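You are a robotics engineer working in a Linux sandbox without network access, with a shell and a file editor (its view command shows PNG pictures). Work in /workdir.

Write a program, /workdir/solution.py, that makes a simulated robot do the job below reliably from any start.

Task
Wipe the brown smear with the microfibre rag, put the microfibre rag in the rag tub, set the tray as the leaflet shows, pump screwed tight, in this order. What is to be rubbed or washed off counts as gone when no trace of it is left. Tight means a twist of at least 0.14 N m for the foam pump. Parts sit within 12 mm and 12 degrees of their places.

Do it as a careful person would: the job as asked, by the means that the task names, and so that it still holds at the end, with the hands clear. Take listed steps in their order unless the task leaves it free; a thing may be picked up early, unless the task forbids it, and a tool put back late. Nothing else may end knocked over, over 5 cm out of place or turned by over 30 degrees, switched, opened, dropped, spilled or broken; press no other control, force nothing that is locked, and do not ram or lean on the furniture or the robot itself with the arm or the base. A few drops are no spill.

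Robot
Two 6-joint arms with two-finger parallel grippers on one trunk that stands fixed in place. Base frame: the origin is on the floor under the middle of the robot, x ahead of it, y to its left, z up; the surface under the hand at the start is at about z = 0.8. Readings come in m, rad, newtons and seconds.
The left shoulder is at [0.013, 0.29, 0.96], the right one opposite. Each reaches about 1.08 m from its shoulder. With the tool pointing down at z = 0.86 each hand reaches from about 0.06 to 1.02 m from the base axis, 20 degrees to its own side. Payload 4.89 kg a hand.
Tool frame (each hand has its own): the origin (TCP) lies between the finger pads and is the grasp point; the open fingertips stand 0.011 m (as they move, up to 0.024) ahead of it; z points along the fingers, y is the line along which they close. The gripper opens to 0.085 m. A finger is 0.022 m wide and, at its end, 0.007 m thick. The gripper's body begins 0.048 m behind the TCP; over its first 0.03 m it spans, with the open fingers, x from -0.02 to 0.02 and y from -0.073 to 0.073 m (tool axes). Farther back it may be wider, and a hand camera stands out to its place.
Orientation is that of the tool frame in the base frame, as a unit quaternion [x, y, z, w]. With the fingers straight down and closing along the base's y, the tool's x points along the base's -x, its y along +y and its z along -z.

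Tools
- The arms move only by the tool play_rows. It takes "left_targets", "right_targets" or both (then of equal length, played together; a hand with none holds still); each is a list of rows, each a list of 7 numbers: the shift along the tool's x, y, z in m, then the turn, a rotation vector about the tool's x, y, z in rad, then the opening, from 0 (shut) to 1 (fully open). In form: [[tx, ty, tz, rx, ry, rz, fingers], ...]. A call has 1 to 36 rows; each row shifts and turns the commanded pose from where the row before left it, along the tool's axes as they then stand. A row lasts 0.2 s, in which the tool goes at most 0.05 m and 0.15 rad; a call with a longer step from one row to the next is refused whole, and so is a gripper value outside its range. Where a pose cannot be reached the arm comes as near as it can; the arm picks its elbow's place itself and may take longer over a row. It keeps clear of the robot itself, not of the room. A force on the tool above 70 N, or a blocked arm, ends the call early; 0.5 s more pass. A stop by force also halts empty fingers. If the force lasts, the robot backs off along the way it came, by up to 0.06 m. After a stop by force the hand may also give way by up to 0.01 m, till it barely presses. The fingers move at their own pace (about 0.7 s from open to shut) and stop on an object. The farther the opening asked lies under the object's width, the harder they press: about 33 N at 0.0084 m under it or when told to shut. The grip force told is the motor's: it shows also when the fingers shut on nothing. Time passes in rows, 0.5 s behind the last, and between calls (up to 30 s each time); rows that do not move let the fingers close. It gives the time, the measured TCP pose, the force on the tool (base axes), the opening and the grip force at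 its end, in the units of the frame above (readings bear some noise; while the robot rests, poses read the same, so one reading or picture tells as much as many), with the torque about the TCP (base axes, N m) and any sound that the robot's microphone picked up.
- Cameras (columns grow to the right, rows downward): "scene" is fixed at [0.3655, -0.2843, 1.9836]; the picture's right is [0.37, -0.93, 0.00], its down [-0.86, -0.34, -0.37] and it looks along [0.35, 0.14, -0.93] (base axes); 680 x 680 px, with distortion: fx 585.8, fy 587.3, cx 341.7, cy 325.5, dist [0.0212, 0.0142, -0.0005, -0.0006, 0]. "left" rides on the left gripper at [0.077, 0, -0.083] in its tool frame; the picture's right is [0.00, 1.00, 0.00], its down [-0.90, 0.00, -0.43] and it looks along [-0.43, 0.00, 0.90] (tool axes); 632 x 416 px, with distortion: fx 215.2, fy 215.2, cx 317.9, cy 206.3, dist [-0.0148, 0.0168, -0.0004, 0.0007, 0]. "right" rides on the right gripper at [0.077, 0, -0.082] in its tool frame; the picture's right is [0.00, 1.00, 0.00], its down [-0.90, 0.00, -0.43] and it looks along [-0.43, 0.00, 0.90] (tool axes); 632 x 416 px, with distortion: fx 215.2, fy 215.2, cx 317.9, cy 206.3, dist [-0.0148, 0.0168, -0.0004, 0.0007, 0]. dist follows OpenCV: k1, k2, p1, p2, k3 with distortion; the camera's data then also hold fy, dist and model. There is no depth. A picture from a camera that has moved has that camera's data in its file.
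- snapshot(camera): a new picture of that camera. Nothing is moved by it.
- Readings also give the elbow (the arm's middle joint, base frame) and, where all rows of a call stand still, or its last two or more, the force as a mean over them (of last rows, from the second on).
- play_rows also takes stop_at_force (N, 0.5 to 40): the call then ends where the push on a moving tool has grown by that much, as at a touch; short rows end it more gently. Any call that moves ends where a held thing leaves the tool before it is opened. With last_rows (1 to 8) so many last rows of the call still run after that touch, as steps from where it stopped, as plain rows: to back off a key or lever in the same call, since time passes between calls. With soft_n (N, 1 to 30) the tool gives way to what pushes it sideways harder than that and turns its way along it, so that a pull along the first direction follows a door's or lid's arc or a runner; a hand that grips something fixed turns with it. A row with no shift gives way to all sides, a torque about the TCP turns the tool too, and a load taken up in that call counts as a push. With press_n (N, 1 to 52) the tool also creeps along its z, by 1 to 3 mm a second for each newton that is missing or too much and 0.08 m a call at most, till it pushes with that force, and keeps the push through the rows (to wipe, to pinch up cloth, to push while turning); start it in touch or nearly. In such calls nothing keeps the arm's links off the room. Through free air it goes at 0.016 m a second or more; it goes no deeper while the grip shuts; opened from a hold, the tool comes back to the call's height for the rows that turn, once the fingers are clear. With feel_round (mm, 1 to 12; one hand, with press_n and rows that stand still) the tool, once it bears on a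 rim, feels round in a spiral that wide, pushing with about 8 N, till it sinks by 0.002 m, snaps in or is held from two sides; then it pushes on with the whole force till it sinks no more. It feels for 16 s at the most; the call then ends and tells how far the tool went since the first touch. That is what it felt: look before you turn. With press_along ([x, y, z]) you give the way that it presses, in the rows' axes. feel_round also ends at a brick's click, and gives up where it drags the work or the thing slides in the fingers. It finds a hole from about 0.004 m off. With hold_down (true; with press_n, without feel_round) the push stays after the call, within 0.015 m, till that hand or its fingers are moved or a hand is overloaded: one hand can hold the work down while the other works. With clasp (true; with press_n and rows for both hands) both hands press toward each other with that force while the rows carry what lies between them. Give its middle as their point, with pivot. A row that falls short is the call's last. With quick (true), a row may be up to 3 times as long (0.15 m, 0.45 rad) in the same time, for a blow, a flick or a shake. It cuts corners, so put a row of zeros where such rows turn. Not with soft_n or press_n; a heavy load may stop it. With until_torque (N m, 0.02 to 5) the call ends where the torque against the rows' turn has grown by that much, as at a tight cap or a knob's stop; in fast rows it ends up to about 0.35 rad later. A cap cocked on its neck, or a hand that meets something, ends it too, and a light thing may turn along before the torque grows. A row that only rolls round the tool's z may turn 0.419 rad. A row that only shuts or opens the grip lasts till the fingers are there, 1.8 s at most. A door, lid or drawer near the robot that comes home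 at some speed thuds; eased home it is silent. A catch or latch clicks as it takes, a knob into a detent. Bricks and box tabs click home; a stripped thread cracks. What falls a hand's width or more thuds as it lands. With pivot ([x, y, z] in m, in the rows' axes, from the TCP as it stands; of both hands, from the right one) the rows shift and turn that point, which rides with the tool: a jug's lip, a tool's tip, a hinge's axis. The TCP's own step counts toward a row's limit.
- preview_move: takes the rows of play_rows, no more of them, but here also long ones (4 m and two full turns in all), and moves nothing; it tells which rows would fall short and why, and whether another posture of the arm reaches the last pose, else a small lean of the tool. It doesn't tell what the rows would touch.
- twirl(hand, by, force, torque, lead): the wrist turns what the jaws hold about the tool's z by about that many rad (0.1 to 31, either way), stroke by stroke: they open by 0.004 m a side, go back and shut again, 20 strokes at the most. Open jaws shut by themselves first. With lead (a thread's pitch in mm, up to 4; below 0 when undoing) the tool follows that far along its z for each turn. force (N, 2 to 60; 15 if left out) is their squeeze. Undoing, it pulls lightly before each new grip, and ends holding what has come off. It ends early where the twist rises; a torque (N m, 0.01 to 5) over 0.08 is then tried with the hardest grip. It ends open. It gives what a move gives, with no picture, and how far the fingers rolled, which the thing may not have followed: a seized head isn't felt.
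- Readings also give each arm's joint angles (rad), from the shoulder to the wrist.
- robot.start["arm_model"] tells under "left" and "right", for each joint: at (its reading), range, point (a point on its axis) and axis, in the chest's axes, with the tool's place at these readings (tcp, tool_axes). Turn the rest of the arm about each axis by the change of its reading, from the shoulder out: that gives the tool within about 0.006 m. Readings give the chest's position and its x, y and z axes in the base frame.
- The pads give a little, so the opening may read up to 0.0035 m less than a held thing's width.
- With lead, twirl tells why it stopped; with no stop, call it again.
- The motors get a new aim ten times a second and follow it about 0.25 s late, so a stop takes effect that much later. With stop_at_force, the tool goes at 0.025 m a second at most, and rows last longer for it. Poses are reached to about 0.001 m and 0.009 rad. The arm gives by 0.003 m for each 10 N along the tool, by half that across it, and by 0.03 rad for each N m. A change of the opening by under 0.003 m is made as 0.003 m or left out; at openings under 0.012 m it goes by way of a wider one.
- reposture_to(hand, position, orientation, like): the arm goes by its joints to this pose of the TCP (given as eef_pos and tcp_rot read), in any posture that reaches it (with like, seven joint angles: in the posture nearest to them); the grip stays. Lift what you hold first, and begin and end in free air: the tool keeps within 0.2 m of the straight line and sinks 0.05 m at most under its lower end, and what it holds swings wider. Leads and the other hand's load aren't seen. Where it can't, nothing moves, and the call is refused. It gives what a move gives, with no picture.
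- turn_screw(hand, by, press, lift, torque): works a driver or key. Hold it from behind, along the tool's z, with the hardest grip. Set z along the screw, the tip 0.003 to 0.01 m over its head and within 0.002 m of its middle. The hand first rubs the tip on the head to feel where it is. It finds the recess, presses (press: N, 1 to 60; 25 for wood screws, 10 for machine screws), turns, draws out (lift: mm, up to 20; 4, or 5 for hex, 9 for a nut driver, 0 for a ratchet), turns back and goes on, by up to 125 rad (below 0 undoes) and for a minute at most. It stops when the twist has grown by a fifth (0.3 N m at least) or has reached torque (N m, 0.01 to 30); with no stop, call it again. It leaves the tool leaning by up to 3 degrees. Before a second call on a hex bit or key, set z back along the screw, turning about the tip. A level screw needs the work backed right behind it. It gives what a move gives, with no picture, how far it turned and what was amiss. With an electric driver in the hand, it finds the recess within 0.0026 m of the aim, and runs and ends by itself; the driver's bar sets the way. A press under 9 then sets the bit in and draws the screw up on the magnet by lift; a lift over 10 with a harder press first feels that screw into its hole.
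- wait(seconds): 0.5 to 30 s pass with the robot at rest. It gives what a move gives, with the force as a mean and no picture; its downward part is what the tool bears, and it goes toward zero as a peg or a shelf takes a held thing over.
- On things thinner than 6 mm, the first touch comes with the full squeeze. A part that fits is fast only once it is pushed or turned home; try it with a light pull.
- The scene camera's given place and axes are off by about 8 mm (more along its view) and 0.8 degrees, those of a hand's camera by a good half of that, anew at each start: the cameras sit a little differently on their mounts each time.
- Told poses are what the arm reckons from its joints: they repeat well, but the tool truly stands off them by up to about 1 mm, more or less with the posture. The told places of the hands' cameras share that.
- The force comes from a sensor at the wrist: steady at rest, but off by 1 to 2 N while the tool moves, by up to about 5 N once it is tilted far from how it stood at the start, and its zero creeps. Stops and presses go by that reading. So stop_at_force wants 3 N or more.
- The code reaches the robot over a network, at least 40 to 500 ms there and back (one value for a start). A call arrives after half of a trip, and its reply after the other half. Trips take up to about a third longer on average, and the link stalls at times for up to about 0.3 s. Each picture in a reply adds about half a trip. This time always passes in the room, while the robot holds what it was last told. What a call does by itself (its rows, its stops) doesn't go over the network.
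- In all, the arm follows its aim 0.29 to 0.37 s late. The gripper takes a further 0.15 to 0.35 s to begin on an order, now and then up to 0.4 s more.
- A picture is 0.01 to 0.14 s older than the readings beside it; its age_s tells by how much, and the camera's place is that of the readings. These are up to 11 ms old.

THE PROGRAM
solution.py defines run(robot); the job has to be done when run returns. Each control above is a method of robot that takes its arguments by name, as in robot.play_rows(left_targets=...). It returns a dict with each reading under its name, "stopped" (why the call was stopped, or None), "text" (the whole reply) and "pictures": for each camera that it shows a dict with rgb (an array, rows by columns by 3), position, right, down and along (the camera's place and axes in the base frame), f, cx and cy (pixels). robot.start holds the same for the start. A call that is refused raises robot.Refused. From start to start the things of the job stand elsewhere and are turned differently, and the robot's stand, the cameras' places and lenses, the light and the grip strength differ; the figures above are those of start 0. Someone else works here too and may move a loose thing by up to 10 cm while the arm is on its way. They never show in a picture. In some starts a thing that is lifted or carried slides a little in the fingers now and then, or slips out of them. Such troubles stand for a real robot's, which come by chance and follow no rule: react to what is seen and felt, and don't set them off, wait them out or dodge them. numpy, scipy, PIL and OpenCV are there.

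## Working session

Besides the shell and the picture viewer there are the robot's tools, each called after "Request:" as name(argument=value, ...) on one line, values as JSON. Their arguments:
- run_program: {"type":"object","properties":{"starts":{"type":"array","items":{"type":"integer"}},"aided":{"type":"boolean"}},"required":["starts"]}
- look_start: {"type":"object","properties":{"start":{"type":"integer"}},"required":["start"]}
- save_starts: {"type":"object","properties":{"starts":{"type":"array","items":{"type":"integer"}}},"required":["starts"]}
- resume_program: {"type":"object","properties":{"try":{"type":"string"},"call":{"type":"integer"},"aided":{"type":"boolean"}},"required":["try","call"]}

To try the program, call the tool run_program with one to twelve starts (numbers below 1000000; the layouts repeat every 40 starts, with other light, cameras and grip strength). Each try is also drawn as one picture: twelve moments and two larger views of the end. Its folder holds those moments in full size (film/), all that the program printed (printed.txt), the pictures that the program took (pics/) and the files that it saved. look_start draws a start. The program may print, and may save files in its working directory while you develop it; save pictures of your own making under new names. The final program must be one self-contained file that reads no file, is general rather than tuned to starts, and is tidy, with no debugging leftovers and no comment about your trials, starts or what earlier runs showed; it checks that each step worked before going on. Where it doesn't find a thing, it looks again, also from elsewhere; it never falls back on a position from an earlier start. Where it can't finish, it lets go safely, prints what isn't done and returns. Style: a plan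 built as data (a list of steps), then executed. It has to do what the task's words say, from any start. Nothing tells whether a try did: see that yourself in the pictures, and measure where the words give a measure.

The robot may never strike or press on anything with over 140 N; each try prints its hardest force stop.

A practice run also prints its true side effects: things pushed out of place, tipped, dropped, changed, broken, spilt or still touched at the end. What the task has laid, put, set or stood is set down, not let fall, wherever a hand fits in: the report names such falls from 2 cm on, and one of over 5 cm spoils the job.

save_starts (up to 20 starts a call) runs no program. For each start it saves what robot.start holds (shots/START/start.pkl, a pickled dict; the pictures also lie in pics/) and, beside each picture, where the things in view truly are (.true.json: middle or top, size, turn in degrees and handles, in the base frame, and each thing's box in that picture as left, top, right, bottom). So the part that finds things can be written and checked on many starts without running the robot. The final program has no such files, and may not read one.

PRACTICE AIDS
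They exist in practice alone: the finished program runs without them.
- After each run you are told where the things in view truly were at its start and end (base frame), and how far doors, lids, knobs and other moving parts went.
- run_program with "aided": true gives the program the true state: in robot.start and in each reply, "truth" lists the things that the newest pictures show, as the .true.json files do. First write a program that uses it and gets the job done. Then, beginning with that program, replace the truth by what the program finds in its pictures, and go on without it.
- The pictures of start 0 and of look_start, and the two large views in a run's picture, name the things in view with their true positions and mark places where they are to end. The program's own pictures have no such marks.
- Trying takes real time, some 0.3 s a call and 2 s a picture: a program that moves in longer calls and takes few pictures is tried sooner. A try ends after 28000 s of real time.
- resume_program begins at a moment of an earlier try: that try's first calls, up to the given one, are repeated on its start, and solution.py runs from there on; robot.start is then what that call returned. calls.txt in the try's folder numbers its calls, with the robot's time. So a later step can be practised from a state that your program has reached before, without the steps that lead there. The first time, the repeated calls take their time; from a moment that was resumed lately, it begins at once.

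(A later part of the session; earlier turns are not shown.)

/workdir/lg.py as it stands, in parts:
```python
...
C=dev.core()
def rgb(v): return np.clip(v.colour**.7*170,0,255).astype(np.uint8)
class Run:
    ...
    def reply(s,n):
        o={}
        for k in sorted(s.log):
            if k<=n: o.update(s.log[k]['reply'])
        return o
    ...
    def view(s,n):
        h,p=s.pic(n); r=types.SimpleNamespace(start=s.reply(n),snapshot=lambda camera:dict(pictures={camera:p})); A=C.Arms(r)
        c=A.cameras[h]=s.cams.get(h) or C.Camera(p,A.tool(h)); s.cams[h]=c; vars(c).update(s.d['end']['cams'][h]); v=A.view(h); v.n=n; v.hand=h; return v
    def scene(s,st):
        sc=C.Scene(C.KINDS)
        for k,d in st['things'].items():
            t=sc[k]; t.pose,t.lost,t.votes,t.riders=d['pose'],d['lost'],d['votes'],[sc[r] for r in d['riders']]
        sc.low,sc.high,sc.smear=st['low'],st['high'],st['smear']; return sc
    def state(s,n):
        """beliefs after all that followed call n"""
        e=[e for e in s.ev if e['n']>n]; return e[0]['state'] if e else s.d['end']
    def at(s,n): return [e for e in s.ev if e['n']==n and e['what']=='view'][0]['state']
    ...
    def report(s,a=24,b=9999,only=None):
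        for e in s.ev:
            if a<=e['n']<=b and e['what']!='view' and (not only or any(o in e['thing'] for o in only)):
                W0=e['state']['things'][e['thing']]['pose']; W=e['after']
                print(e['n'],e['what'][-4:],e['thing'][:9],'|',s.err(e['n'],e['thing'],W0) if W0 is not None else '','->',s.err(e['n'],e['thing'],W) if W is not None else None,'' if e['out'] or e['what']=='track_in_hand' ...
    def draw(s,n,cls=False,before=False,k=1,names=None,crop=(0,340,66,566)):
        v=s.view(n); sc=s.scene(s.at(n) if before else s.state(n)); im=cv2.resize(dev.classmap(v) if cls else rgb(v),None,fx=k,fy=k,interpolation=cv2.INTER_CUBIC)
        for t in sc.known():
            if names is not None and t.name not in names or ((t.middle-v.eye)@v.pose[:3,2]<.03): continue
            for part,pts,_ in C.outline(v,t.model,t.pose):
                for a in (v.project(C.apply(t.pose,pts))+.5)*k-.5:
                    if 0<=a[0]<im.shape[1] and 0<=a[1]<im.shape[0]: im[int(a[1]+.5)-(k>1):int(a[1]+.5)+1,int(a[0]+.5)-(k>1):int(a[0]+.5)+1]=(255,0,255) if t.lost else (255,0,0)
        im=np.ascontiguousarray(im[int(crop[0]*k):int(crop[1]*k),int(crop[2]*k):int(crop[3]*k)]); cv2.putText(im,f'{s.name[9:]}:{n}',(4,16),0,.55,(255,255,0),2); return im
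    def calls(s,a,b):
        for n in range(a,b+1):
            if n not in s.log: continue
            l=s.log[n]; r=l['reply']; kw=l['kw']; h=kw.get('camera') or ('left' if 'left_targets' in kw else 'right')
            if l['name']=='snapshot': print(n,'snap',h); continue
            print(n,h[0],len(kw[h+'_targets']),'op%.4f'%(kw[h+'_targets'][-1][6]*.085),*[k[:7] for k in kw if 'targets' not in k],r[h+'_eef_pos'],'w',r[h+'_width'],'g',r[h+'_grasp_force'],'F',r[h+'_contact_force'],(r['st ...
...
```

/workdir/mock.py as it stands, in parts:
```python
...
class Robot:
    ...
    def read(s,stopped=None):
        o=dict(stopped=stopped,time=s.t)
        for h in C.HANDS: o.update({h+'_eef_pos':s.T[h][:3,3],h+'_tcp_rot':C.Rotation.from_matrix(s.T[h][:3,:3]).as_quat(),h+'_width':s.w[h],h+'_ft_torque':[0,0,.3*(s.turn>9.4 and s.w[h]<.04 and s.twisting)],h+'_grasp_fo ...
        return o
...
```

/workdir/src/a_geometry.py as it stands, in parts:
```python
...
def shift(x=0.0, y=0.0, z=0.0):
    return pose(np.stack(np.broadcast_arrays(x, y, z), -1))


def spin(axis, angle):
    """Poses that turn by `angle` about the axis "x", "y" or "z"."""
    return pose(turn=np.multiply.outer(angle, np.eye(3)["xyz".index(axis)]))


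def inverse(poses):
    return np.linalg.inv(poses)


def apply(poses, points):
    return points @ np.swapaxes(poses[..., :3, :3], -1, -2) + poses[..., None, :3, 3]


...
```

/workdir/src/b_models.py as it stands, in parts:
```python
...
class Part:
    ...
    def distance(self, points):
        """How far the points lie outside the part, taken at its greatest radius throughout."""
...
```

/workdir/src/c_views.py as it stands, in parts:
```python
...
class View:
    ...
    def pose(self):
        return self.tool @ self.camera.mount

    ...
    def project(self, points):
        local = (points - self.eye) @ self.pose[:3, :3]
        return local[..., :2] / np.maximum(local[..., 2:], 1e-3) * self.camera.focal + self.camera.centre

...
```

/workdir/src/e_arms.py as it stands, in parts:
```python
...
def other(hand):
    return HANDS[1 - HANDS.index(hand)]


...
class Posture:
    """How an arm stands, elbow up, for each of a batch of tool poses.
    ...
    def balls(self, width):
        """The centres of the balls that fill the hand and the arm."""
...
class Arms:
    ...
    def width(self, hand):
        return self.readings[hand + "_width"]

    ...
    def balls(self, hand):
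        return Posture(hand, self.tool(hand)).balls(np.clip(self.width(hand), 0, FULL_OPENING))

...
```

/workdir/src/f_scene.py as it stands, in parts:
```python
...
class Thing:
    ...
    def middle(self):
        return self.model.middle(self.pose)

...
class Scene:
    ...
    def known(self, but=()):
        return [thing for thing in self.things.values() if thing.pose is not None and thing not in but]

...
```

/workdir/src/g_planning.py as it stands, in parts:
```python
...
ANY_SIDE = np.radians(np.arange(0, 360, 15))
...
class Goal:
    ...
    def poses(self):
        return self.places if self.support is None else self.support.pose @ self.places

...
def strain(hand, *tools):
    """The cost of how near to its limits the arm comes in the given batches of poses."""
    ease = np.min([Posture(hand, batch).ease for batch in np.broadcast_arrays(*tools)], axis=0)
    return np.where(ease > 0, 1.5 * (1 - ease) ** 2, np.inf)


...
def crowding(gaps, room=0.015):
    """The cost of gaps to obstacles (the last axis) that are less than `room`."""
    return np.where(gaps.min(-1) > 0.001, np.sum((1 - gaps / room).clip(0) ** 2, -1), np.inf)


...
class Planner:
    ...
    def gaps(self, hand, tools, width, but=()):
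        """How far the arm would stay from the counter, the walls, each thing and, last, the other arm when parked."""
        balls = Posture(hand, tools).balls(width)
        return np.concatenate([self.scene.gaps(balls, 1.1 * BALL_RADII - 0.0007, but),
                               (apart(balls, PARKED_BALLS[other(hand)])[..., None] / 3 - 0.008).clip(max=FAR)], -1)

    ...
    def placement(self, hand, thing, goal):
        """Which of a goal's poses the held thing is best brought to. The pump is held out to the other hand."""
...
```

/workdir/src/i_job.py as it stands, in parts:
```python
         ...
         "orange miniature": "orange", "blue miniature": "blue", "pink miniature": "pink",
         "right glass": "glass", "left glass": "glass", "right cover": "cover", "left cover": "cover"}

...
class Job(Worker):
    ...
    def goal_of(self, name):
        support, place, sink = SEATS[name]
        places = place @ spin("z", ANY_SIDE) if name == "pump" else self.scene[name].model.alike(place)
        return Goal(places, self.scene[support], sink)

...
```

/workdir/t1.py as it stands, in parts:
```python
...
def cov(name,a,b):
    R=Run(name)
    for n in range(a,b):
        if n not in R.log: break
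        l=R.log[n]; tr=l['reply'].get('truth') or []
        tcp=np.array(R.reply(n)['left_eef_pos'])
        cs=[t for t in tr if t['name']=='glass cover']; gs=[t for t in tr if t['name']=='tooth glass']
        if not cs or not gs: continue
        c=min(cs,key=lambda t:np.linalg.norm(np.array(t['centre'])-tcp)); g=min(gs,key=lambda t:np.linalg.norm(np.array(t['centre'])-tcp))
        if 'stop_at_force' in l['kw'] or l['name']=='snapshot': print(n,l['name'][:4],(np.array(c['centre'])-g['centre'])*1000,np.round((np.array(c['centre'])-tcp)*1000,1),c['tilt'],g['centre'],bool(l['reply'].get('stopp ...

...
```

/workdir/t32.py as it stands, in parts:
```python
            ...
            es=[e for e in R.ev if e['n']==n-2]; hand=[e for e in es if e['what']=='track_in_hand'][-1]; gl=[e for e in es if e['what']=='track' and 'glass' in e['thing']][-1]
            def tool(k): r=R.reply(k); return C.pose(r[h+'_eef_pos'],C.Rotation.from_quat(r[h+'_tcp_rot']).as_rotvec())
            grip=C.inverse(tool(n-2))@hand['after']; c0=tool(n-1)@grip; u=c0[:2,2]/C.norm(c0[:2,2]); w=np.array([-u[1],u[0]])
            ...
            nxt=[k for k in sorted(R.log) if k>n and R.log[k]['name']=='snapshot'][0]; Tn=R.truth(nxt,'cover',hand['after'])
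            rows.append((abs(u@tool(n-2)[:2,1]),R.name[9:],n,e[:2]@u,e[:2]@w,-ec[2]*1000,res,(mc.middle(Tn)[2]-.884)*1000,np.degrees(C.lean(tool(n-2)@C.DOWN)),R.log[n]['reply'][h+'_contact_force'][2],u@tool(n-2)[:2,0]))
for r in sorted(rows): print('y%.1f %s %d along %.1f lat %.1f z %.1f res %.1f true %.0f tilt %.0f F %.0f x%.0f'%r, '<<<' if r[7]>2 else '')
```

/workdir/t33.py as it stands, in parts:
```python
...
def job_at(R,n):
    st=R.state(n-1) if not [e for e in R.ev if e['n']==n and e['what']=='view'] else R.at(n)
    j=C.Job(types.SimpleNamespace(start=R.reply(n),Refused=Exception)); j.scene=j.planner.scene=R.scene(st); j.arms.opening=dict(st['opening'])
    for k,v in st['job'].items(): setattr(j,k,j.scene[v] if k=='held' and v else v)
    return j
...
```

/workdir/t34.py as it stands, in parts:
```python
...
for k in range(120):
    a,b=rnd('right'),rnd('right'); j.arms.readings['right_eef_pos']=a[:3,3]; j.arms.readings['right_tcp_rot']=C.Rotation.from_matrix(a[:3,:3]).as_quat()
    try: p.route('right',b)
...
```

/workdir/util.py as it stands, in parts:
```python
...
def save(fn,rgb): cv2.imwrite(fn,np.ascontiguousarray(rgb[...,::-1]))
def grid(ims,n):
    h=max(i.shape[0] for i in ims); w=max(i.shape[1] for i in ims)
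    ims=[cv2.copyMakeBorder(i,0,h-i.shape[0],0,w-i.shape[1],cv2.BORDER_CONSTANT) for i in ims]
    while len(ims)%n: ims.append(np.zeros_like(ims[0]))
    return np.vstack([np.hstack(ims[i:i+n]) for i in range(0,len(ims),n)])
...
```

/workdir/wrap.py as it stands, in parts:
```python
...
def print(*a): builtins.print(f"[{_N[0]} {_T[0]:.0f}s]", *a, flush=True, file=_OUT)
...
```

```bash
cd /workdir && export OMP_NUM_THREADS=1 && grep "take \|done" runs/029_start1041/out.txt | sed -n 5,16p; python - <<'EOF'
from lg import *
R=Run('029_start1041'); R.report(120,260,['pump','bottle']); R.calls(128,146); R.calls(204,212)
EOF
```

```text
[83 196s] done: wipe the smear
[91 210s] done: put the rag in the tub
[91 210s] done: leave the tub in its place
[91 210s] done: leave the tray in its place
[96 223s] take bottle right cost 0.17 w 0.054 tilt 0 roll -0.7 to the tray
[108 244s] done: stand the bottle on the tray
[116 267s] take pump right cost 2.11 w 0.0366 tilt 9 roll -0.2 to None
[130 290s] take pump right cost 1.64 w 0.0366 tilt 48 roll -0.1 to the bottle
[225 466s] take bottle right cost 0.04 w 0.054 tilt 0 roll 1.1 to the tray
[245 498s] take pump right cost 2.06 w 0.0366 tilt 53 roll -0.5 to the bottle
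[260 527s] done: put the pump in the bottle
[310 651s] done: screw the pump tight
121 hand pump | -1.5,1.5,-0.2 9d lean78/78 -> -1.0,1.5,-1.4 9d lean76/78 
123 hand pump | 1.0,1.5,-2.3 5d lean78/83 -> 1.1,1.4,-2.3 4d lean79/83 
128 rack pump | -2.0,2.9,-5.7 95d lean78/93 -> 1.8,6.8,-5.7 92d lean78/93 
128 rack pump | 1.8,6.8,-5.7 92d lean78/93 -> 1.9,6.8,-5.7 92d lean78/93 
130 rack pump | 1.9,6.8,-5.7 92d lean78/93 -> 2.2,6.6,-5.7 92d lean78/93 
135 hand pump | 2.9,7.3,-6.1 92d lean78/93 -> 3.5,7.5,-6.3 92d lean79/93 
140 hand pump | -0.2,10.6,-2.4 74d -> -0.7,9.8,-1.6 74d 
140 rack bottle | -1.0,-0.3,0.5 2d -> -0.1,1.3,0.5 2d 
140 rack bottle | -0.1,1.3,0.5 2d -> -1.7,2.4,0.5 2d 
163 hand pump | -1.1,10.8,-2.6 74d -> -1.3,10.6,-1.9 74d 
163 rack bottle | -5.7,-2.6,0.5 3d -> 1.3,1.4,0.5 3d 
163 rack bottle | 1.3,1.4,0.5 3d -> -0.8,1.1,0.5 3d 
186 hand pump | -1.4,10.5,-2.0 74d -> -1.3,10.4,-2.0 74d 
186 rack bottle | -4.8,-1.9,0.5 3d -> -0.2,0.9,0.5 3d 
186 rack bottle | -0.2,0.9,0.5 3d -> -0.8,0.4,0.5 3d 
207 hand pump | -8.0,1.9,-7.3 92d lean78/94 -> -7.7,1.8,-7.3 92d lean78/94 
212 rack pump | -8.9,2.0,-5.7 92d lean78/93 -> -7.4,1.8,-5.7 92d lean78/93 
214 rack bottle | -3.8,-2.6,0.5 3d -> 0.2,-0.1,0.5 3d 
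217 rack pump | -7.4,1.8,-5.7 92d lean78/93 -> 1.1,-0.5,0.7 164d lean93/93 LOST
219 cate bottle | 0.2,-0.1,0.5 3d -> -0.0,0.3,0.5 1d 
221 rack bottle | -0.0,0.3,0.5 1d -> -0.3,-0.1,0.5 1d 
223 rack bottle | -0.3,-0.1,0.5 1d -> -0.4,0.3,0.5 1d 
225 rack bottle | -0.4,0.3,0.5 1d -> 0.0,-0.5,0.5 1d 
230 hand bottle | 0.2,-0.3,-0.0 1d -> -0.6,0.5,-0.0 1d 
232 hand bottle | -0.1,0.3,-0.3 1d -> -0.2,0.4,-0.3 1d 
237 rack bottle | -0.7,0.7,0.5 1d -> -0.3,-0.0,0.5 1d 
239 rack pump | 1.1,-0.5,0.7 164d lean93/93 -> 1.1,-0.5,0.7 164d lean93/93 LOST
241 rack pump | 1.1,-0.5,0.7 164d lean93/93 -> 1.1,-0.5,0.7 164d lean93/93 LOST
243 rack pump | 1.1,-0.5,0.7 164d lean93/93 -> 1.1,-0.5,0.7 164d lean93/93 LOST
243 cate pump | 1.1,-0.5,0.7 164d lean93/93 -> 0.5,-0.6,1.4 168d lean93/93 
245 rack pump | 0.5,-0.6,1.4 168d lean93/93 -> 1.0,-0.6,0.8 164d lean93/93 
250 hand pump | 0.0,-0.8,-0.8 164d lean93/93 -> 0.3,0.3,0.7 164d lean92/93 
255 hand pump | -0.3,-0.8,-0.7 3d -> -0.6,-1.5,-0.5 5d 
255 rack bottle | -0.3,-0.0,0.5 1d -> -0.4,0.8,0.5 1d 
255 rack bottle | -0.4,0.8,0.5 1d -> -0.6,-0.8,0.5 1d 
260 rack pump | 0.3,0.2,-2.5 5d -> 1.2,1.3,-2.5 1d 
128 snap right
129 r 10 op0.0626 [0.4994, -0.5621, 0.8897] w 0.0623 g 0.1 F [-0.6, -1.3, -0.2] 
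130 snap right
131 r 3 op0.0626 [0.4858, -0.5552, 0.8766] w 0.0623 g 0.1 F [-0.7, -1.7, 0.7] 
132 r 13 op0.0626 stop_at [0.4435, -0.5325, 0.8326] w 0.0623 g 0.0 F [-0.4, -1.2, 0.2] 
133 r 1 op0.0246 [0.4435, -0.5325, 0.8326] w 0.0364 g 28.1 F [-0.6, -1.5, 0.2] 
134 r 3 op0.0246 [0.4435, -0.5326, 0.8725] w 0.0364 g 28.0 F [-0.3, -1.4, -0.6] 
135 snap right
136 r 17 op0.0246 [0.7483, -0.1031, 1.0701] w 0.0364 g 27.5 F [0.1, 0.2, 1.2] 
137 snap right
138 l 11 op0.0500 [0.7064, -0.0006, 1.1739] w 0.0504 g 0.1 F [-2.8, -2.0, 4.3] 
139 snap left
140 l 11 op0.0500 [0.3292, 0.2495, 1.1195] w 0.0504 g 0.1 F [-0.7, 0.3, 0.8] 
141 r 3 op0.0246 [0.7482, -0.0998, 1.0527] w 0.0364 g 27.5 F [-0.4, 0.7, 1.6] 
142 r 30 op0.0246 stop_at [0.7469, -0.1013, 0.9569] w 0.0364 g 27.7 F [-0.2, 0.5, 2.7] stopped in row 25 (right hand): the force on the tool changed by as mu
143 r 3 op0.0246 [0.7498, -0.0994, 0.9617] w 0.0364 g 27.4 F [-0.2, 0.4, 1.6] 
144 r 18 op0.0246 stop_at [0.7499, -0.0993, 0.9579] w 0.0364 g 26.8 F [-0.4, 0.4, 1.9] stopped in row 5 (right hand): the force on the tool changed by as muc
145 r 3 op0.0246 [0.7459, -0.0997, 0.9623] w 0.0364 g 27.3 F [-0.1, 0.0, 1.3] 
146 r 19 op0.0246 stop_at [0.7454, -0.1, 0.9569] w 0.0364 g 27.9 F [-0.3, 0.2, 2.2] stopped in row 6 (right hand): the force on the tool changed by as muc
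204 r 19 op0.0246 stop_at [0.7552, -0.0921, 0.9573] w 0.0364 g 27.7 F [-0.3, 0.4, 2.4] stopped in row 5 (right hand): the force on the tool changed by as muc
205 r 8 op0.0246 [0.7568, -0.0936, 1.068] w 0.0364 g 27.4 F [-0.1, 0.4, 0.6] 
206 r 12 op0.0246 [0.4218, -0.1833, 0.8577] w 0.0364 g 28.4 F [-1.1, -1.9, -0.7] 
207 snap right
208 r 3 op0.0246 [0.4211, -0.1827, 0.8402] w 0.0364 g 27.6 F [-1.3, -1.1, -1.2] 
209 r 11 op0.0246 stop_at [0.4215, -0.1828, 0.8325] w 0.0364 g 28.2 F [-1.1, -1.2, -0.7] stopped in row 6 (right hand): the force on the tool changed by as muc
210 r 1 op0.0624 [0.4215, -0.1828, 0.8325] w 0.0623 g 0.0 F [-1.0, -1.5, -0.7] 
211 r 4 op0.0624 [0.4378, -0.1234, 0.8905] w 0.0623 g 0.1 F [-1.1, -1.5, -1.4] 
212 snap right
```

```bash
cd /workdir && export OMP_NUM_THREADS=1 && grep "take \|done" runs/029_start1067/out.txt | sed -n 14,26p; python - <<'EOF'
from lg import *
R=Run('029_start1067'); R.report(228,300,['right cover','right glass']); R.calls(236,262)
EOF
```

```text
[177 413s] done: put the bottle in its place
[179 418s] take dish right cost 0.99 w 0.078 tilt 10 roll -2.7 to the tray
[191 438s] done: put the dish in its place
[193 443s] take soap right cost 1.17 w 0.0596 tilt 10 roll -1.2 to the dish
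[205 464s] done: put the soap in its place
[208 472s] take right glass left cost 0.50 w 0.05 tilt 10 roll -1.8 to the tray
[220 493s] done: put the right glass in its place
[222 497s] take left glass left cost 0.11 w 0.05 tilt 0 roll -1.8 to the tray
[234 516s] done: put the left glass in its place
[236 518s] take right cover left cost 0.52 w 0.058 tilt 10 roll -1.5 to the right glass
[277 586s] take right cover right cost 0.32 w 0.058 tilt 0 roll 1.4 to the right glass
[291 610s] done: put the right cover in its place
[294 616s] take left cover left cost 0.29 w 0.058 tilt 0 roll -0.0 to the left glass
236 rack right cov | -0.9,0.4,0.0 0d -> -0.6,0.8,0.0 0d 
241 hand right cov | -0.6,1.3,-0.5 0d -> -0.7,0.9,-0.5 0d 
243 hand right cov | -0.1,0.5,-0.9 0d -> -0.1,0.4,-0.9 0d 
243 rack right gla | 0.6,0.5,-0.5 0d -> 0.5,-0.5,-0.5 0d 
249 hand right cov | 0.2,1.2,-0.7 1d -> 0.2,1.1,-0.7 1d 
249 rack right gla | 0.5,-0.5,-0.5 0d -> 0.4,-0.6,-0.5 0d 
255 hand right cov | 0.1,1.1,-1.1 1d -> 0.1,1.1,-1.0 2d lean2/0 
255 rack right gla | 0.4,0.4,-0.5 0d -> 0.3,0.7,-0.5 0d 
262 hand right cov | 0.2,0.7,-0.5 0d -> 0.1,0.6,-0.5 0d 
267 rack right cov | 0.0,1.0,0.0 0d -> -0.0,0.4,0.0 0d 
270 rack right gla | 0.3,0.7,-0.5 0d -> 1.2,-0.3,-0.5 0d 
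275 cate right gla | 1.2,-0.3,-0.5 0d -> 1.2,0.2,-0.5 0d 
277 rack right cov | -0.0,0.4,0.0 0d -> 0.5,-0.3,0.0 0d 
282 hand right cov | 0.1,-0.9,0.4 0d -> 0.1,-1.0,0.4 0d 
284 hand right cov | 0.4,-0.8,0.7 0d -> 0.4,-0.8,0.7 0d 
284 rack right gla | 1.2,0.2,-0.5 0d -> 0.3,1.0,-0.5 0d 
291 rack right cov | 0.3,-1.0,-1.0 0d -> -0.3,-0.1,1.0 1d lean1/0 
236 snap left
237 l 3 op0.0840 [0.4178, 0.1635, 0.889] w 0.0847 g 0.1 F [0.7, -0.7, 0.8] 
238 l 14 op0.0840 stop_at [0.4152, 0.1527, 0.8245] w 0.0847 g 0.1 F [0.7, -0.6, 0.9] 
239 l 1 op0.0540 [0.4153, 0.1527, 0.8245] w 0.0581 g 8.9 F [0.8, -0.3, 1.0] 
240 l 3 op0.0540 [0.415, 0.1529, 0.8642] w 0.0581 g 9.1 F [0.7, -0.3, 0.3] 
241 snap left
242 l 15 op0.0540 [0.5574, -0.2908, 0.9388] w 0.0581 g 8.6 F [0.3, -0.7, 1.1] 
243 snap left
244 l 2 op0.0540 [0.5529, -0.2783, 0.9259] w 0.0581 g 8.5 F [1.6, -0.3, 1.1] 
245 l 18 op0.0540 stop_at [0.554, -0.2775, 0.923] w 0.0581 g 9.0 F [1.0, -0.2, 1.9] stopped in row 7 (left hand): the force on the tool changed by as much
246 l 13 op0.0540 stop_at [0.5546, -0.2808, 0.9201] w 0.0581 g 8.8 F [1.0, 0.2, 1.5] stopped in row 5 (left hand): the force on the tool changed by as much
247 l 18 op0.0540 stop_at [0.5549, -0.2807, 0.9192] w 0.0581 g 9.1 F [0.8, 0.2, 1.4] stopped in row 3 (left hand): the force on the tool changed by as much
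248 l 2 op0.0540 [0.5569, -0.2911, 0.938] w 0.0581 g 9.0 F [1.1, -0.5, 0.8] 
249 snap left
250 l 2 op0.0540 [0.5529, -0.2781, 0.9264] w 0.0581 g 9.1 F [1.4, -0.2, 0.9] 
251 l 18 op0.0540 stop_at [0.5534, -0.2784, 0.9228] w 0.0581 g 8.6 F [1.2, 0.1, 2.1] stopped in row 7 (left hand): the force on the tool changed by as much
252 l 12 op0.0540 stop_at [0.5533, -0.2822, 0.9195] w 0.0581 g 8.9 F [0.9, 0.2, 1.9] stopped in row 5 (left hand): the force on the tool changed by as much
253 l 18 op0.0540 stop_at [0.5548, -0.2839, 0.9108] w 0.0581 g 8.7 F [1.9, -0.4, 1.9] stopped in row 7 (left hand): the force on the tool changed by as much
254 l 2 op0.0540 [0.5567, -0.2912, 0.9386] w 0.0581 g 8.0 F [1.1, -0.5, 0.6] 
255 snap left
256 l 2 op0.0540 [0.553, -0.2785, 0.9267] w 0.0581 g 8.3 F [1.4, -0.5, 1.0] 
257 l 18 op0.0540 stop_at [0.5526, -0.2781, 0.9207] w 0.0581 g 8.5 F [1.8, 0.0, 2.1] stopped in row 7 (left hand): the force on the tool changed by as much
258 l 12 op0.0540 stop_at [0.5533, -0.2816, 0.9169] w 0.0581 g 8.8 F [0.9, 0.0, 2.1] stopped in row 6 (left hand): the force on the tool changed by as much
259 l 17 op0.0540 stop_at [0.5543, -0.2827, 0.9155] w 0.0581 g 9.0 F [0.6, -0.1, 1.3] stopped in row 4 (left hand): the force on the tool changed by as much
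260 l 2 op0.0540 [0.5563, -0.2914, 0.9375] w 0.0581 g 8.8 F [0.5, -1.1, 0.7] 
261 l 19 op0.0540 [0.7259, -0.0387, 0.8501] w 0.0581 g 9.3 F [0.4, -0.8, 1.3] 
262 snap left
```

```bash
cd /workdir && export OMP_NUM_THREADS=1 && python - <<'EOF'
from lg import *
R=Run('029_start1067')
save('v/a.png',grid([R.draw(n,k=1.6,crop=(60,400,130,500)) for n in (243,249,284,291)],2))
np.set_printoptions(precision=4,suppress=True)
for n in list(range(243,248))+list(range(284,290)):
    r=R.reply(n); h='left' if n<270 else 'right'
    T=C.pose(r[h+'_eef_pos'],C.Rotation.from_quat(r[h+'_tcp_rot']).as_rotvec())
    tr=[t for t in (R.log[n]['reply'].get('truth') or []) if t['name'] in('glass cover','tooth glass') and t['centre'][1]<-.25 ] if 'truth' in R.log[n]['reply'] else []
    print(n,T[:3,3],'x',T[:3,0],'z',T[:3,2],r[h+'_contact_force'],r[h+'_ft_torque'],[(t['name'][:5],t['centre']) for t in tr])
EOF
cat t32.py; grep -n "cover" src/b_models.py
```

```text
243 [ 0.5574 -0.2908  0.9388] x [-0.4689 -0.8666  0.1705] z [-0.0828 -0.1491 -0.9854] [0.3, -0.7, 1.1] [0.13, 0.03, -0.02] [('glass', [0.556, -0.294, 0.923]), ('tooth', [0.555, -0.294, 0.847])]
244 [ 0.5529 -0.2783  0.9259] x [-0.4896 -0.7994  0.3482] z [-0.0104 -0.394  -0.9191] [1.6, -0.3, 1.1] [0.12, 0.22, -0.1] [('glass', [0.552, -0.286, 0.911]), ('tooth', [0.555, -0.294, 0.847])]
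245 [ 0.554  -0.2775  0.923 ] x [-0.4907 -0.8059  0.3314] z [-0.0007 -0.3799 -0.925 ] [1.0, -0.2, 1.9] [0.16, 0.11, -0.06] [('glass', [0.554, -0.285, 0.908]), ('tooth', [0.555, -0.294, 0.847])]
246 [ 0.5546 -0.2808  0.9201] x [-0.478  -0.8305  0.286 ] z [-0.0163 -0.3172 -0.9482] [1.0, 0.2, 1.5] [0.11, 0.12, -0.04] [('glass', [0.554, -0.287, 0.905]), ('tooth', [0.555, -0.294, 0.847])]
247 [ 0.5549 -0.2807  0.9192] x [-0.4844 -0.831   0.2735] z [-0.0233 -0.3003 -0.9536] [0.8, 0.2, 1.4] [0.08, 0.12, -0.03] [('glass', [0.554, -0.287, 0.904]), ('tooth', [0.555, -0.294, 0.847])]
284 [ 0.5564 -0.2947  0.9378] x [-0.2869  0.958  -0.0028] z [ 0.0004 -0.0028 -1.    ] [0.9, 1.0, -0.4] [-0.17, 0.1, 0.04] [('glass', [0.556, -0.294, 0.922]), ('tooth', [0.555, -0.295, 0.847])]
285 [ 0.5593 -0.3069  0.9253] x [-0.2732  0.9279  0.2536] z [-0.0705  0.2435 -0.9673] [1.0, 0.4, -0.6] [-0.07, 0.13, 0.07] [('glass', [0.558, -0.303, 0.911]), ('tooth', [0.555, -0.295, 0.847])]
286 [ 0.5559 -0.2929  0.9033] x [-0.2827  0.9592  0.0012] z [ 0.0012  0.0016 -1.    ] [0.3, 0.6, -0.2] [-0.15, 0.01, 0.0] [('glass', [0.556, -0.292, 0.888]), ('tooth', [0.555, -0.294, 0.847])]
287 [ 0.5553 -0.294   0.9022] x [-0.2827  0.9592  0.0012] z [ 0.0012  0.0016 -1.    ] [-0.6, -0.2, -0.2] [-0.04, -0.1, 0.02] [('glass', [0.555, -0.293, 0.887]), ('tooth', [0.555, -0.294, 0.847])]
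288 [ 0.5547 -0.2938  0.8993] x [-0.2827  0.9592  0.0012] z [ 0.0012  0.0016 -1.    ] [0.8, 0.5, 0.0] [-0.12, 0.09, 0.0] [('glass', [0.555, -0.293, 0.884]), ('tooth', [0.555, -0.294, 0.847])]
289 [ 0.5546 -0.2938  0.8993] x [-0.2827  0.9592  0.0012] z [ 0.0012  0.0016 -1.    ] [1.0, 0.9, -0.4] [-0.19, 0.13, 0.0] [('glass', [0.555, -0.293, 0.884]), ('tooth', [0.555, -0.294, 0.847])]
from lg import *
rows=[]
for d in sorted(sum([glob.glob(f'runs/{a}*/log.pkl') for a in sys.argv[1:]],[])):
    R=Run(d.split('/')[1])
    for n,l in R.log.items():
        if l['kw'].get('stop_at_force')==8.0:
            h='left' if 'left_targets' in l['kw'] else 'right'
            es=[e for e in R.ev if e['n']==n-2]; hand=[e for e in es if e['what']=='track_in_hand'][-1]; gl=[e for e in es if e['what']=='track' and 'glass' in e['thing']][-1]
            def tool(k): r=R.reply(k); return C.pose(r[h+'_eef_pos'],C.Rotation.from_quat(r[h+'_tcp_rot']).as_rotvec())
            grip=C.inverse(tool(n-2))@hand['after']; c0=tool(n-1)@grip; u=c0[:2,2]/C.norm(c0[:2,2]); w=np.array([-u[1],u[0]])
            mc,mg=C.MODELS['cover'],C.MODELS['glass']; Tc,Tg=R.truth(n-2,'cover',hand['after']),R.truth(n-2,'glass',gl['after'])
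            if Tc is None or Tg is None: continue
            ec=mc.middle(hand['after'])-mc.middle(Tc); eg=mg.middle(gl['after'])-mg.middle(Tg); e=(eg-ec)*1000
            res=((tool(n+2)@grip)[2,3]-gl['after'][2,3]-.071)*1000
            nxt=[k for k in sorted(R.log) if k>n and R.log[k]['name']=='snapshot'][0]; Tn=R.truth(nxt,'cover',hand['after'])
            rows.append((abs(u@tool(n-2)[:2,1]),R.name[9:],n,e[:2]@u,e[:2]@w,-ec[2]*1000,res,(mc.middle(Tn)[2]-.884)*1000,np.degrees(C.lean(tool(n-2)@C.DOWN)),R.log[n]['reply'][h+'_contact_force'][2],u@tool(n-2)[:2,0]))
for r in sorted(rows): print('y%.1f %s %d along %.1f lat %.1f z %.1f res %.1f true %.0f tilt %.0f F %.0f x%.0f'%r, '<<<' if r[7]>2 else '')
180:    "cover": Model("leaf", [
```

View /workdir/v/a.png

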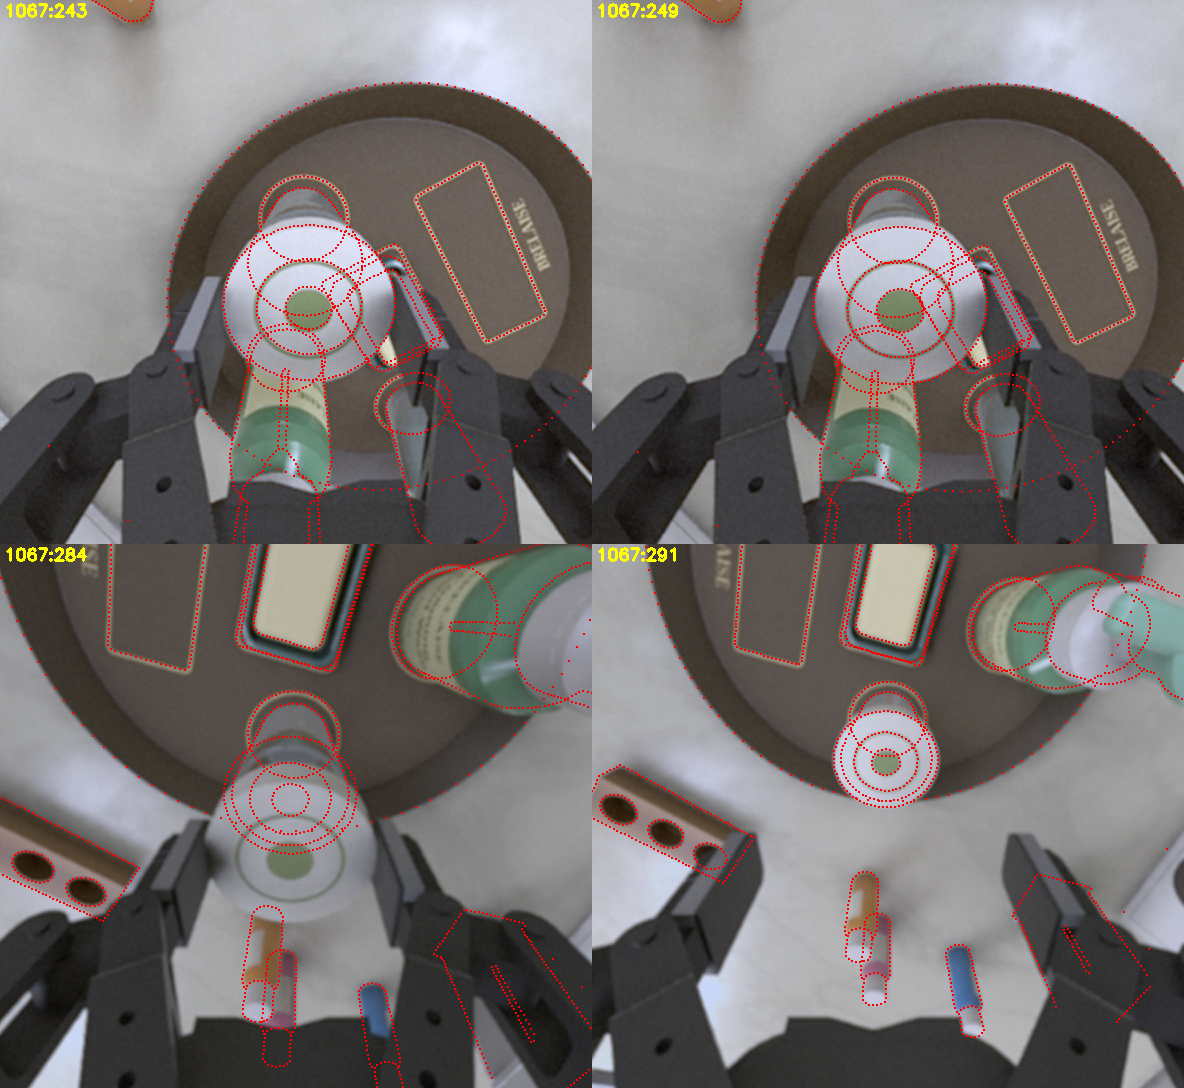

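```bash
cd /workdir && export OMP_NUM_THREADS=1 && python - <<'EOF'
from t33 import *
np.set_printoptions(precision=4,suppress=True,linewidth=200)
R=Run('029_start1067'); j=job_at(R,243); j.scene=j.planner.scene=R.scene(R.state(243)); sc=j.scene
but=[sc['right cover'],sc['right glass']]
names=['counter','back','left']+[t.name for t in sc.known(but)]+['arm']
for n in (243,244,245,246,247,253):
    r=R.reply(n); h='left'
    T=C.pose(r[h+'_eef_pos'],C.Rotation.from_quat(r[h+'_tcp_rot']).as_rotvec()); g=j.planner.gaps(h,T,.058,but)
    b=C.Posture(h,T).balls(.058); pump=sc['pump']; d=np.min([p.distance(C.apply(C.inverse(pump.pose),b)) for p in pump.model.solids],0)-C.BALL_RADII
    print(n,{k:round(float(v),4) for k,v in zip(names,g) if v<.03},d.argmin(),len(C.FINGER_BALLS)*2,b[d.argmin()],C.apply(C.inverse(T),b[[d.argmin()]]),R.log[n]['reply'].get('text','')[:300].replace('\n',' ') if n==245 else '')
print(sc['pump'].pose[:3,3], [ (p.middle[:3,3],p.corners.min(0),p.corners.max(0)) for p in sc['pump'].model.solids])
cover,glass=but; hand='left'; seat=glass.pose@C.shift(z=.071)
sides = C.spin("z", C.ANY_SIDE[::2])[:, None]
tools = seat @ sides @ C.HOOKING @ C.inverse(sides) @ C.inverse(cover.pose) @ j.arms.tool(hand)
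print(C.strain(hand, tools).max(1)); print(np.sum((seat @ sides)[:, 0, :3, 0] * tools[:, -1, :3, 0], -1)); G=j.planner.gaps(hand, tools, j.arms.width(hand), [cover, glass]).min(1); print(C.crowding(G)); print(G.min(-1))
EOF
```

```text
243 {} 41 38 [ 0.5657 -0.2759  1.0373] [[-0.   0.  -0.1]] 
244 {'pump': 0.0126} 41 38 [ 0.5539 -0.2389  1.0178] [[ 0.   0.  -0.1]] 
245 {'pump': 0.0114} 41 38 [ 0.5541 -0.2395  1.0155] [[ 0.   0.  -0.1]] time: 533.5 left_eef_pos: [0.554, -0.2775, 0.923] left_tcp_rot: [-0.495, 0.847, -0.167, -0.098] left_contact_force: [1.0, -0.2, 1.9] left_ft_torque: [0.16, 0.11, -0.06] left_width: 0.0581 left_grasp_force: 9.0 left_joint angles: [0.714, 0.801, 0.0, 1.121, 2.183, 1.281, 1.81] left_elbow: [0.286, 0.21
246 {'pump': 0.0162} 41 38 [ 0.5562 -0.2491  1.0149] [[ 0.   0.  -0.1]] 
247 {'pump': 0.0166} 41 38 [ 0.5572 -0.2507  1.0146] [[ 0.   0.  -0.1]] 
253 {'pump': 0.0175} 41 38 [ 0.5595 -0.2579  1.0072] [[ 0.  -0.  -0.1]] 
[ 0.6202 -0.2035  0.8187] [(array([0.   , 0.   , 0.035]), array([-0.0022, -0.0022,  0.    ]), array([0.0022, 0.0022, 0.07  ])), (array([0.   , 0.   , 0.081]), array([-0.009, -0.009,  0.069]), array([0.009, 0.009, 0.093])), (array([0.   , 0.   , 0.106]), array([-0.0183, -0.0183,  0.093 ]), array([0.0183, 0.0183, 0.119 ])), (array([0.   , 0.   , 0.128]), array([-0.0063, -0.0063,  0.119 ]), array([0.0063, 0.0063, 0.137 ])), (array([0.   , 0.   , 0.144]), array([-0.0115, -0.0115,  0.137 ]), array([0.0115, 0.0115, 0.151 ])), (array([0.   , 0.   , 0.158]), array([-0.0157, -0.0157,  0.151 ]), array([0.0157, 0.0157, 0.165 ])), (array([-0.0223,  0.    ,  0.158 ]), array([-0.0345, -0.005 ,  0.153 ]), array([-0.01 ,  0.005,  0.163]))]
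[inf inf inf inf inf inf inf inf inf inf inf inf]
[ 0.9508  0.6941  0.2515 -0.2585 -0.6993 -0.9527 -0.9508 -0.6941 -0.2515  0.2585  0.6993  0.9527]
[   inf 0.1681 0.0469 0.457     inf    inf 0.0744 0.     0.     0.5667    inf    inf]
[-0.0059  0.0088  0.0118  0.0049 -0.0008  0.0008  0.0109  0.0163  0.0167  0.0037 -0.0068 -0.0108]
```

```bash
cd /workdir && export OMP_NUM_THREADS=1 && python - <<'EOF'
from t33 import *
np.set_printoptions(precision=3,suppress=True,linewidth=200)
R=Run('029_start1067'); j=job_at(R,243); j.scene=j.planner.scene=sc=R.scene(R.at(243))
cover,glass=sc['right cover'],sc['right glass']; hand='left'; seat=glass.pose@C.shift(z=.071)
print(cover.pose,glass.pose)
goal=j.goal_of('right cover'); print(goal.poses.shape); seat=goal.poses[j.planner.placement(hand,cover,goal)]; print(seat)
sides = C.spin("z", C.ANY_SIDE[::2])[:, None]
tools = seat @ sides @ C.HOOKING @ C.inverse(sides) @ C.inverse(cover.pose) @ j.arms.tool(hand)
print(C.strain(hand, tools).max(1)); print(np.sum((seat @ sides)[:, 0, :3, 0] * tools[:, -1, :3, 0], -1)); G=j.planner.gaps(hand, tools, j.arms.width(hand), [cover, glass]).min(1); print(C.crowding(G)); print(G.min(-1))
for n in (243,244,245,246,247): print(R.reply(n)['left_joint angles'],R.reply(n)['left_elbow'],R.reply(n)['right_elbow'],R.reply(n)['right_eef_pos'])
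print(R.log[245]['reply']['text'][-900:])
EOF
```

```text
[[-0.232  0.973  0.     0.556]
 [-0.973 -0.232 -0.004 -0.294]
 [-0.004 -0.001  1.     0.914]
 [ 0.     0.     0.     1.   ]] [[-0.025 -1.     0.     0.556]
 [ 1.    -0.025 -0.    -0.294]
 [ 0.     0.     1.     0.804]
 [ 0.     0.     0.     1.   ]]
(24, 4, 4)
[[-0.234  0.972  0.     0.556]
 [-0.972 -0.234 -0.    -0.294]
 [-0.    -0.     1.     0.875]
 [ 0.     0.     0.     1.   ]]
[  inf   inf   inf   inf 0.331 0.    0.    0.    0.    0.    0.    0.001]
[ 0.951  0.696  0.255 -0.255 -0.696 -0.951 -0.951 -0.696 -0.255  0.255  0.696  0.951]
[0.    0.    0.    0.    0.306   inf   inf 0.39  0.    0.    0.    0.   ]
[ 0.024  0.028  0.029  0.024  0.007 -0.004 -0.004  0.006  0.022  0.029  0.023  0.022]
[0.757, 0.962, 0.0, 0.686, 1.691, 1.403, 1.836] [0.308, 0.175, 1.2027] [-0.1349, -0.314, 1.3219] [0.3607, -0.4204, 1.1198]
[0.71, 0.798, 0.0, 1.122, 2.183, 1.26, 1.81] [0.2861, 0.2159, 1.257] [-0.1349, -0.314, 1.3219] [0.3605, -0.4204, 1.1198]
[0.714, 0.801, 0.0, 1.121, 2.183, 1.281, 1.81] [0.286, 0.2149, 1.2561] [-0.1349, -0.314, 1.3219] [0.3606, -0.4205, 1.1197]
[0.728, 0.836, 0.0, 1.035, 2.077, 1.321, 1.822] [0.2909, 0.205, 1.2451] [-0.1349, -0.314, 1.3219] [0.3606, -0.4205, 1.1197]
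[0.731, 0.845, 0.0, 1.014, 2.049, 1.33, 1.815] [0.2922, 0.2029, 1.242] [-0.1349, -0.314, 1.3219] [0.3606, -0.4205, 1.1197]
ft_tcp_rot: [-0.495, 0.847, -0.167, -0.098]
left_contact_force: [1.0, -0.2, 1.9]
left_ft_torque: [0.16, 0.11, -0.06]
left_width: 0.0581
left_grasp_force: 9.0
left_joint angles: [0.714, 0.801, 0.0, 1.121, 2.183, 1.281, 1.81]
left_elbow: [0.286, 0.2149, 1.2561]
right_eef_pos: [0.3606, -0.4205, 1.1197]
right_tcp_rot: [-0.003, 1.0, 0.0, 0.002]
right_contact_force: [0.8, 1.3, 0.3]
right_ft_torque: [-0.2, 0.1, 0.02]
right_width: 0.0851
right_grasp_force: 0.2
right_joint angles: [-0.464, -0.55, 0.0, 2.021, 1.475, 1.569, -0.469]
right_elbow: [-0.1349, -0.314, 1.3219]
left joints allow a turn about the tool's z of: [4.712, -1.222]
chest position: [0.0001, -0.0, 0.9601]
chest axes: [[1.0, 0.0, 0.0], [0.0, 1.0, 0.0001], [0.0, -0.0001, 1.0]]
stopped in row 7 (left hand): the force on the tool changed by as much as was asked; the commanded pose now lies on the row's line, as far along as the tool got
```

```bash
cd /workdir && export OMP_NUM_THREADS=1 && python - <<'EOF'
from lg import *
ims=[]
for name in ('029_start1041','029_start1067','029_start1040','029_start1047'):
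    R=Run(name)
    for e in R.ev:
        if e['what']=='track_in_hand' and e['thing']=='pump' and R.log[e['n']]['name']!='snapshot':
            n=e['n']-1; v=R.view(n); im=rgb(v); h=C.other(v.hand); r=R.reply(n)
            T=C.pose(r[h+'_eef_pos'],C.Rotation.from_quat(r[h+'_tcp_rot']).as_rotvec())
            for b,rad in zip(C.Posture(h,T).balls(.036),C.BALL_RADII):
                d=(b-v.eye)@v.pose[:3,2]
                if rad>.02 and d>.05: cv2.circle(im,tuple(int(a) for a in v.project(b)),int(215*rad/d),(255,0,0),1)
            ims.append(im); break
save('v/a.png',grid(ims,2))
EOF
ls runs/029_start1067/film
```

```text
00_0s.png
01_28s.png
02_74s.png
03_113s.png
04_145s.png
05_185s.png
06_235s.png
07_296s.png
08_376s.png
09_520s.png
10_647s.png
11_763s.png
```

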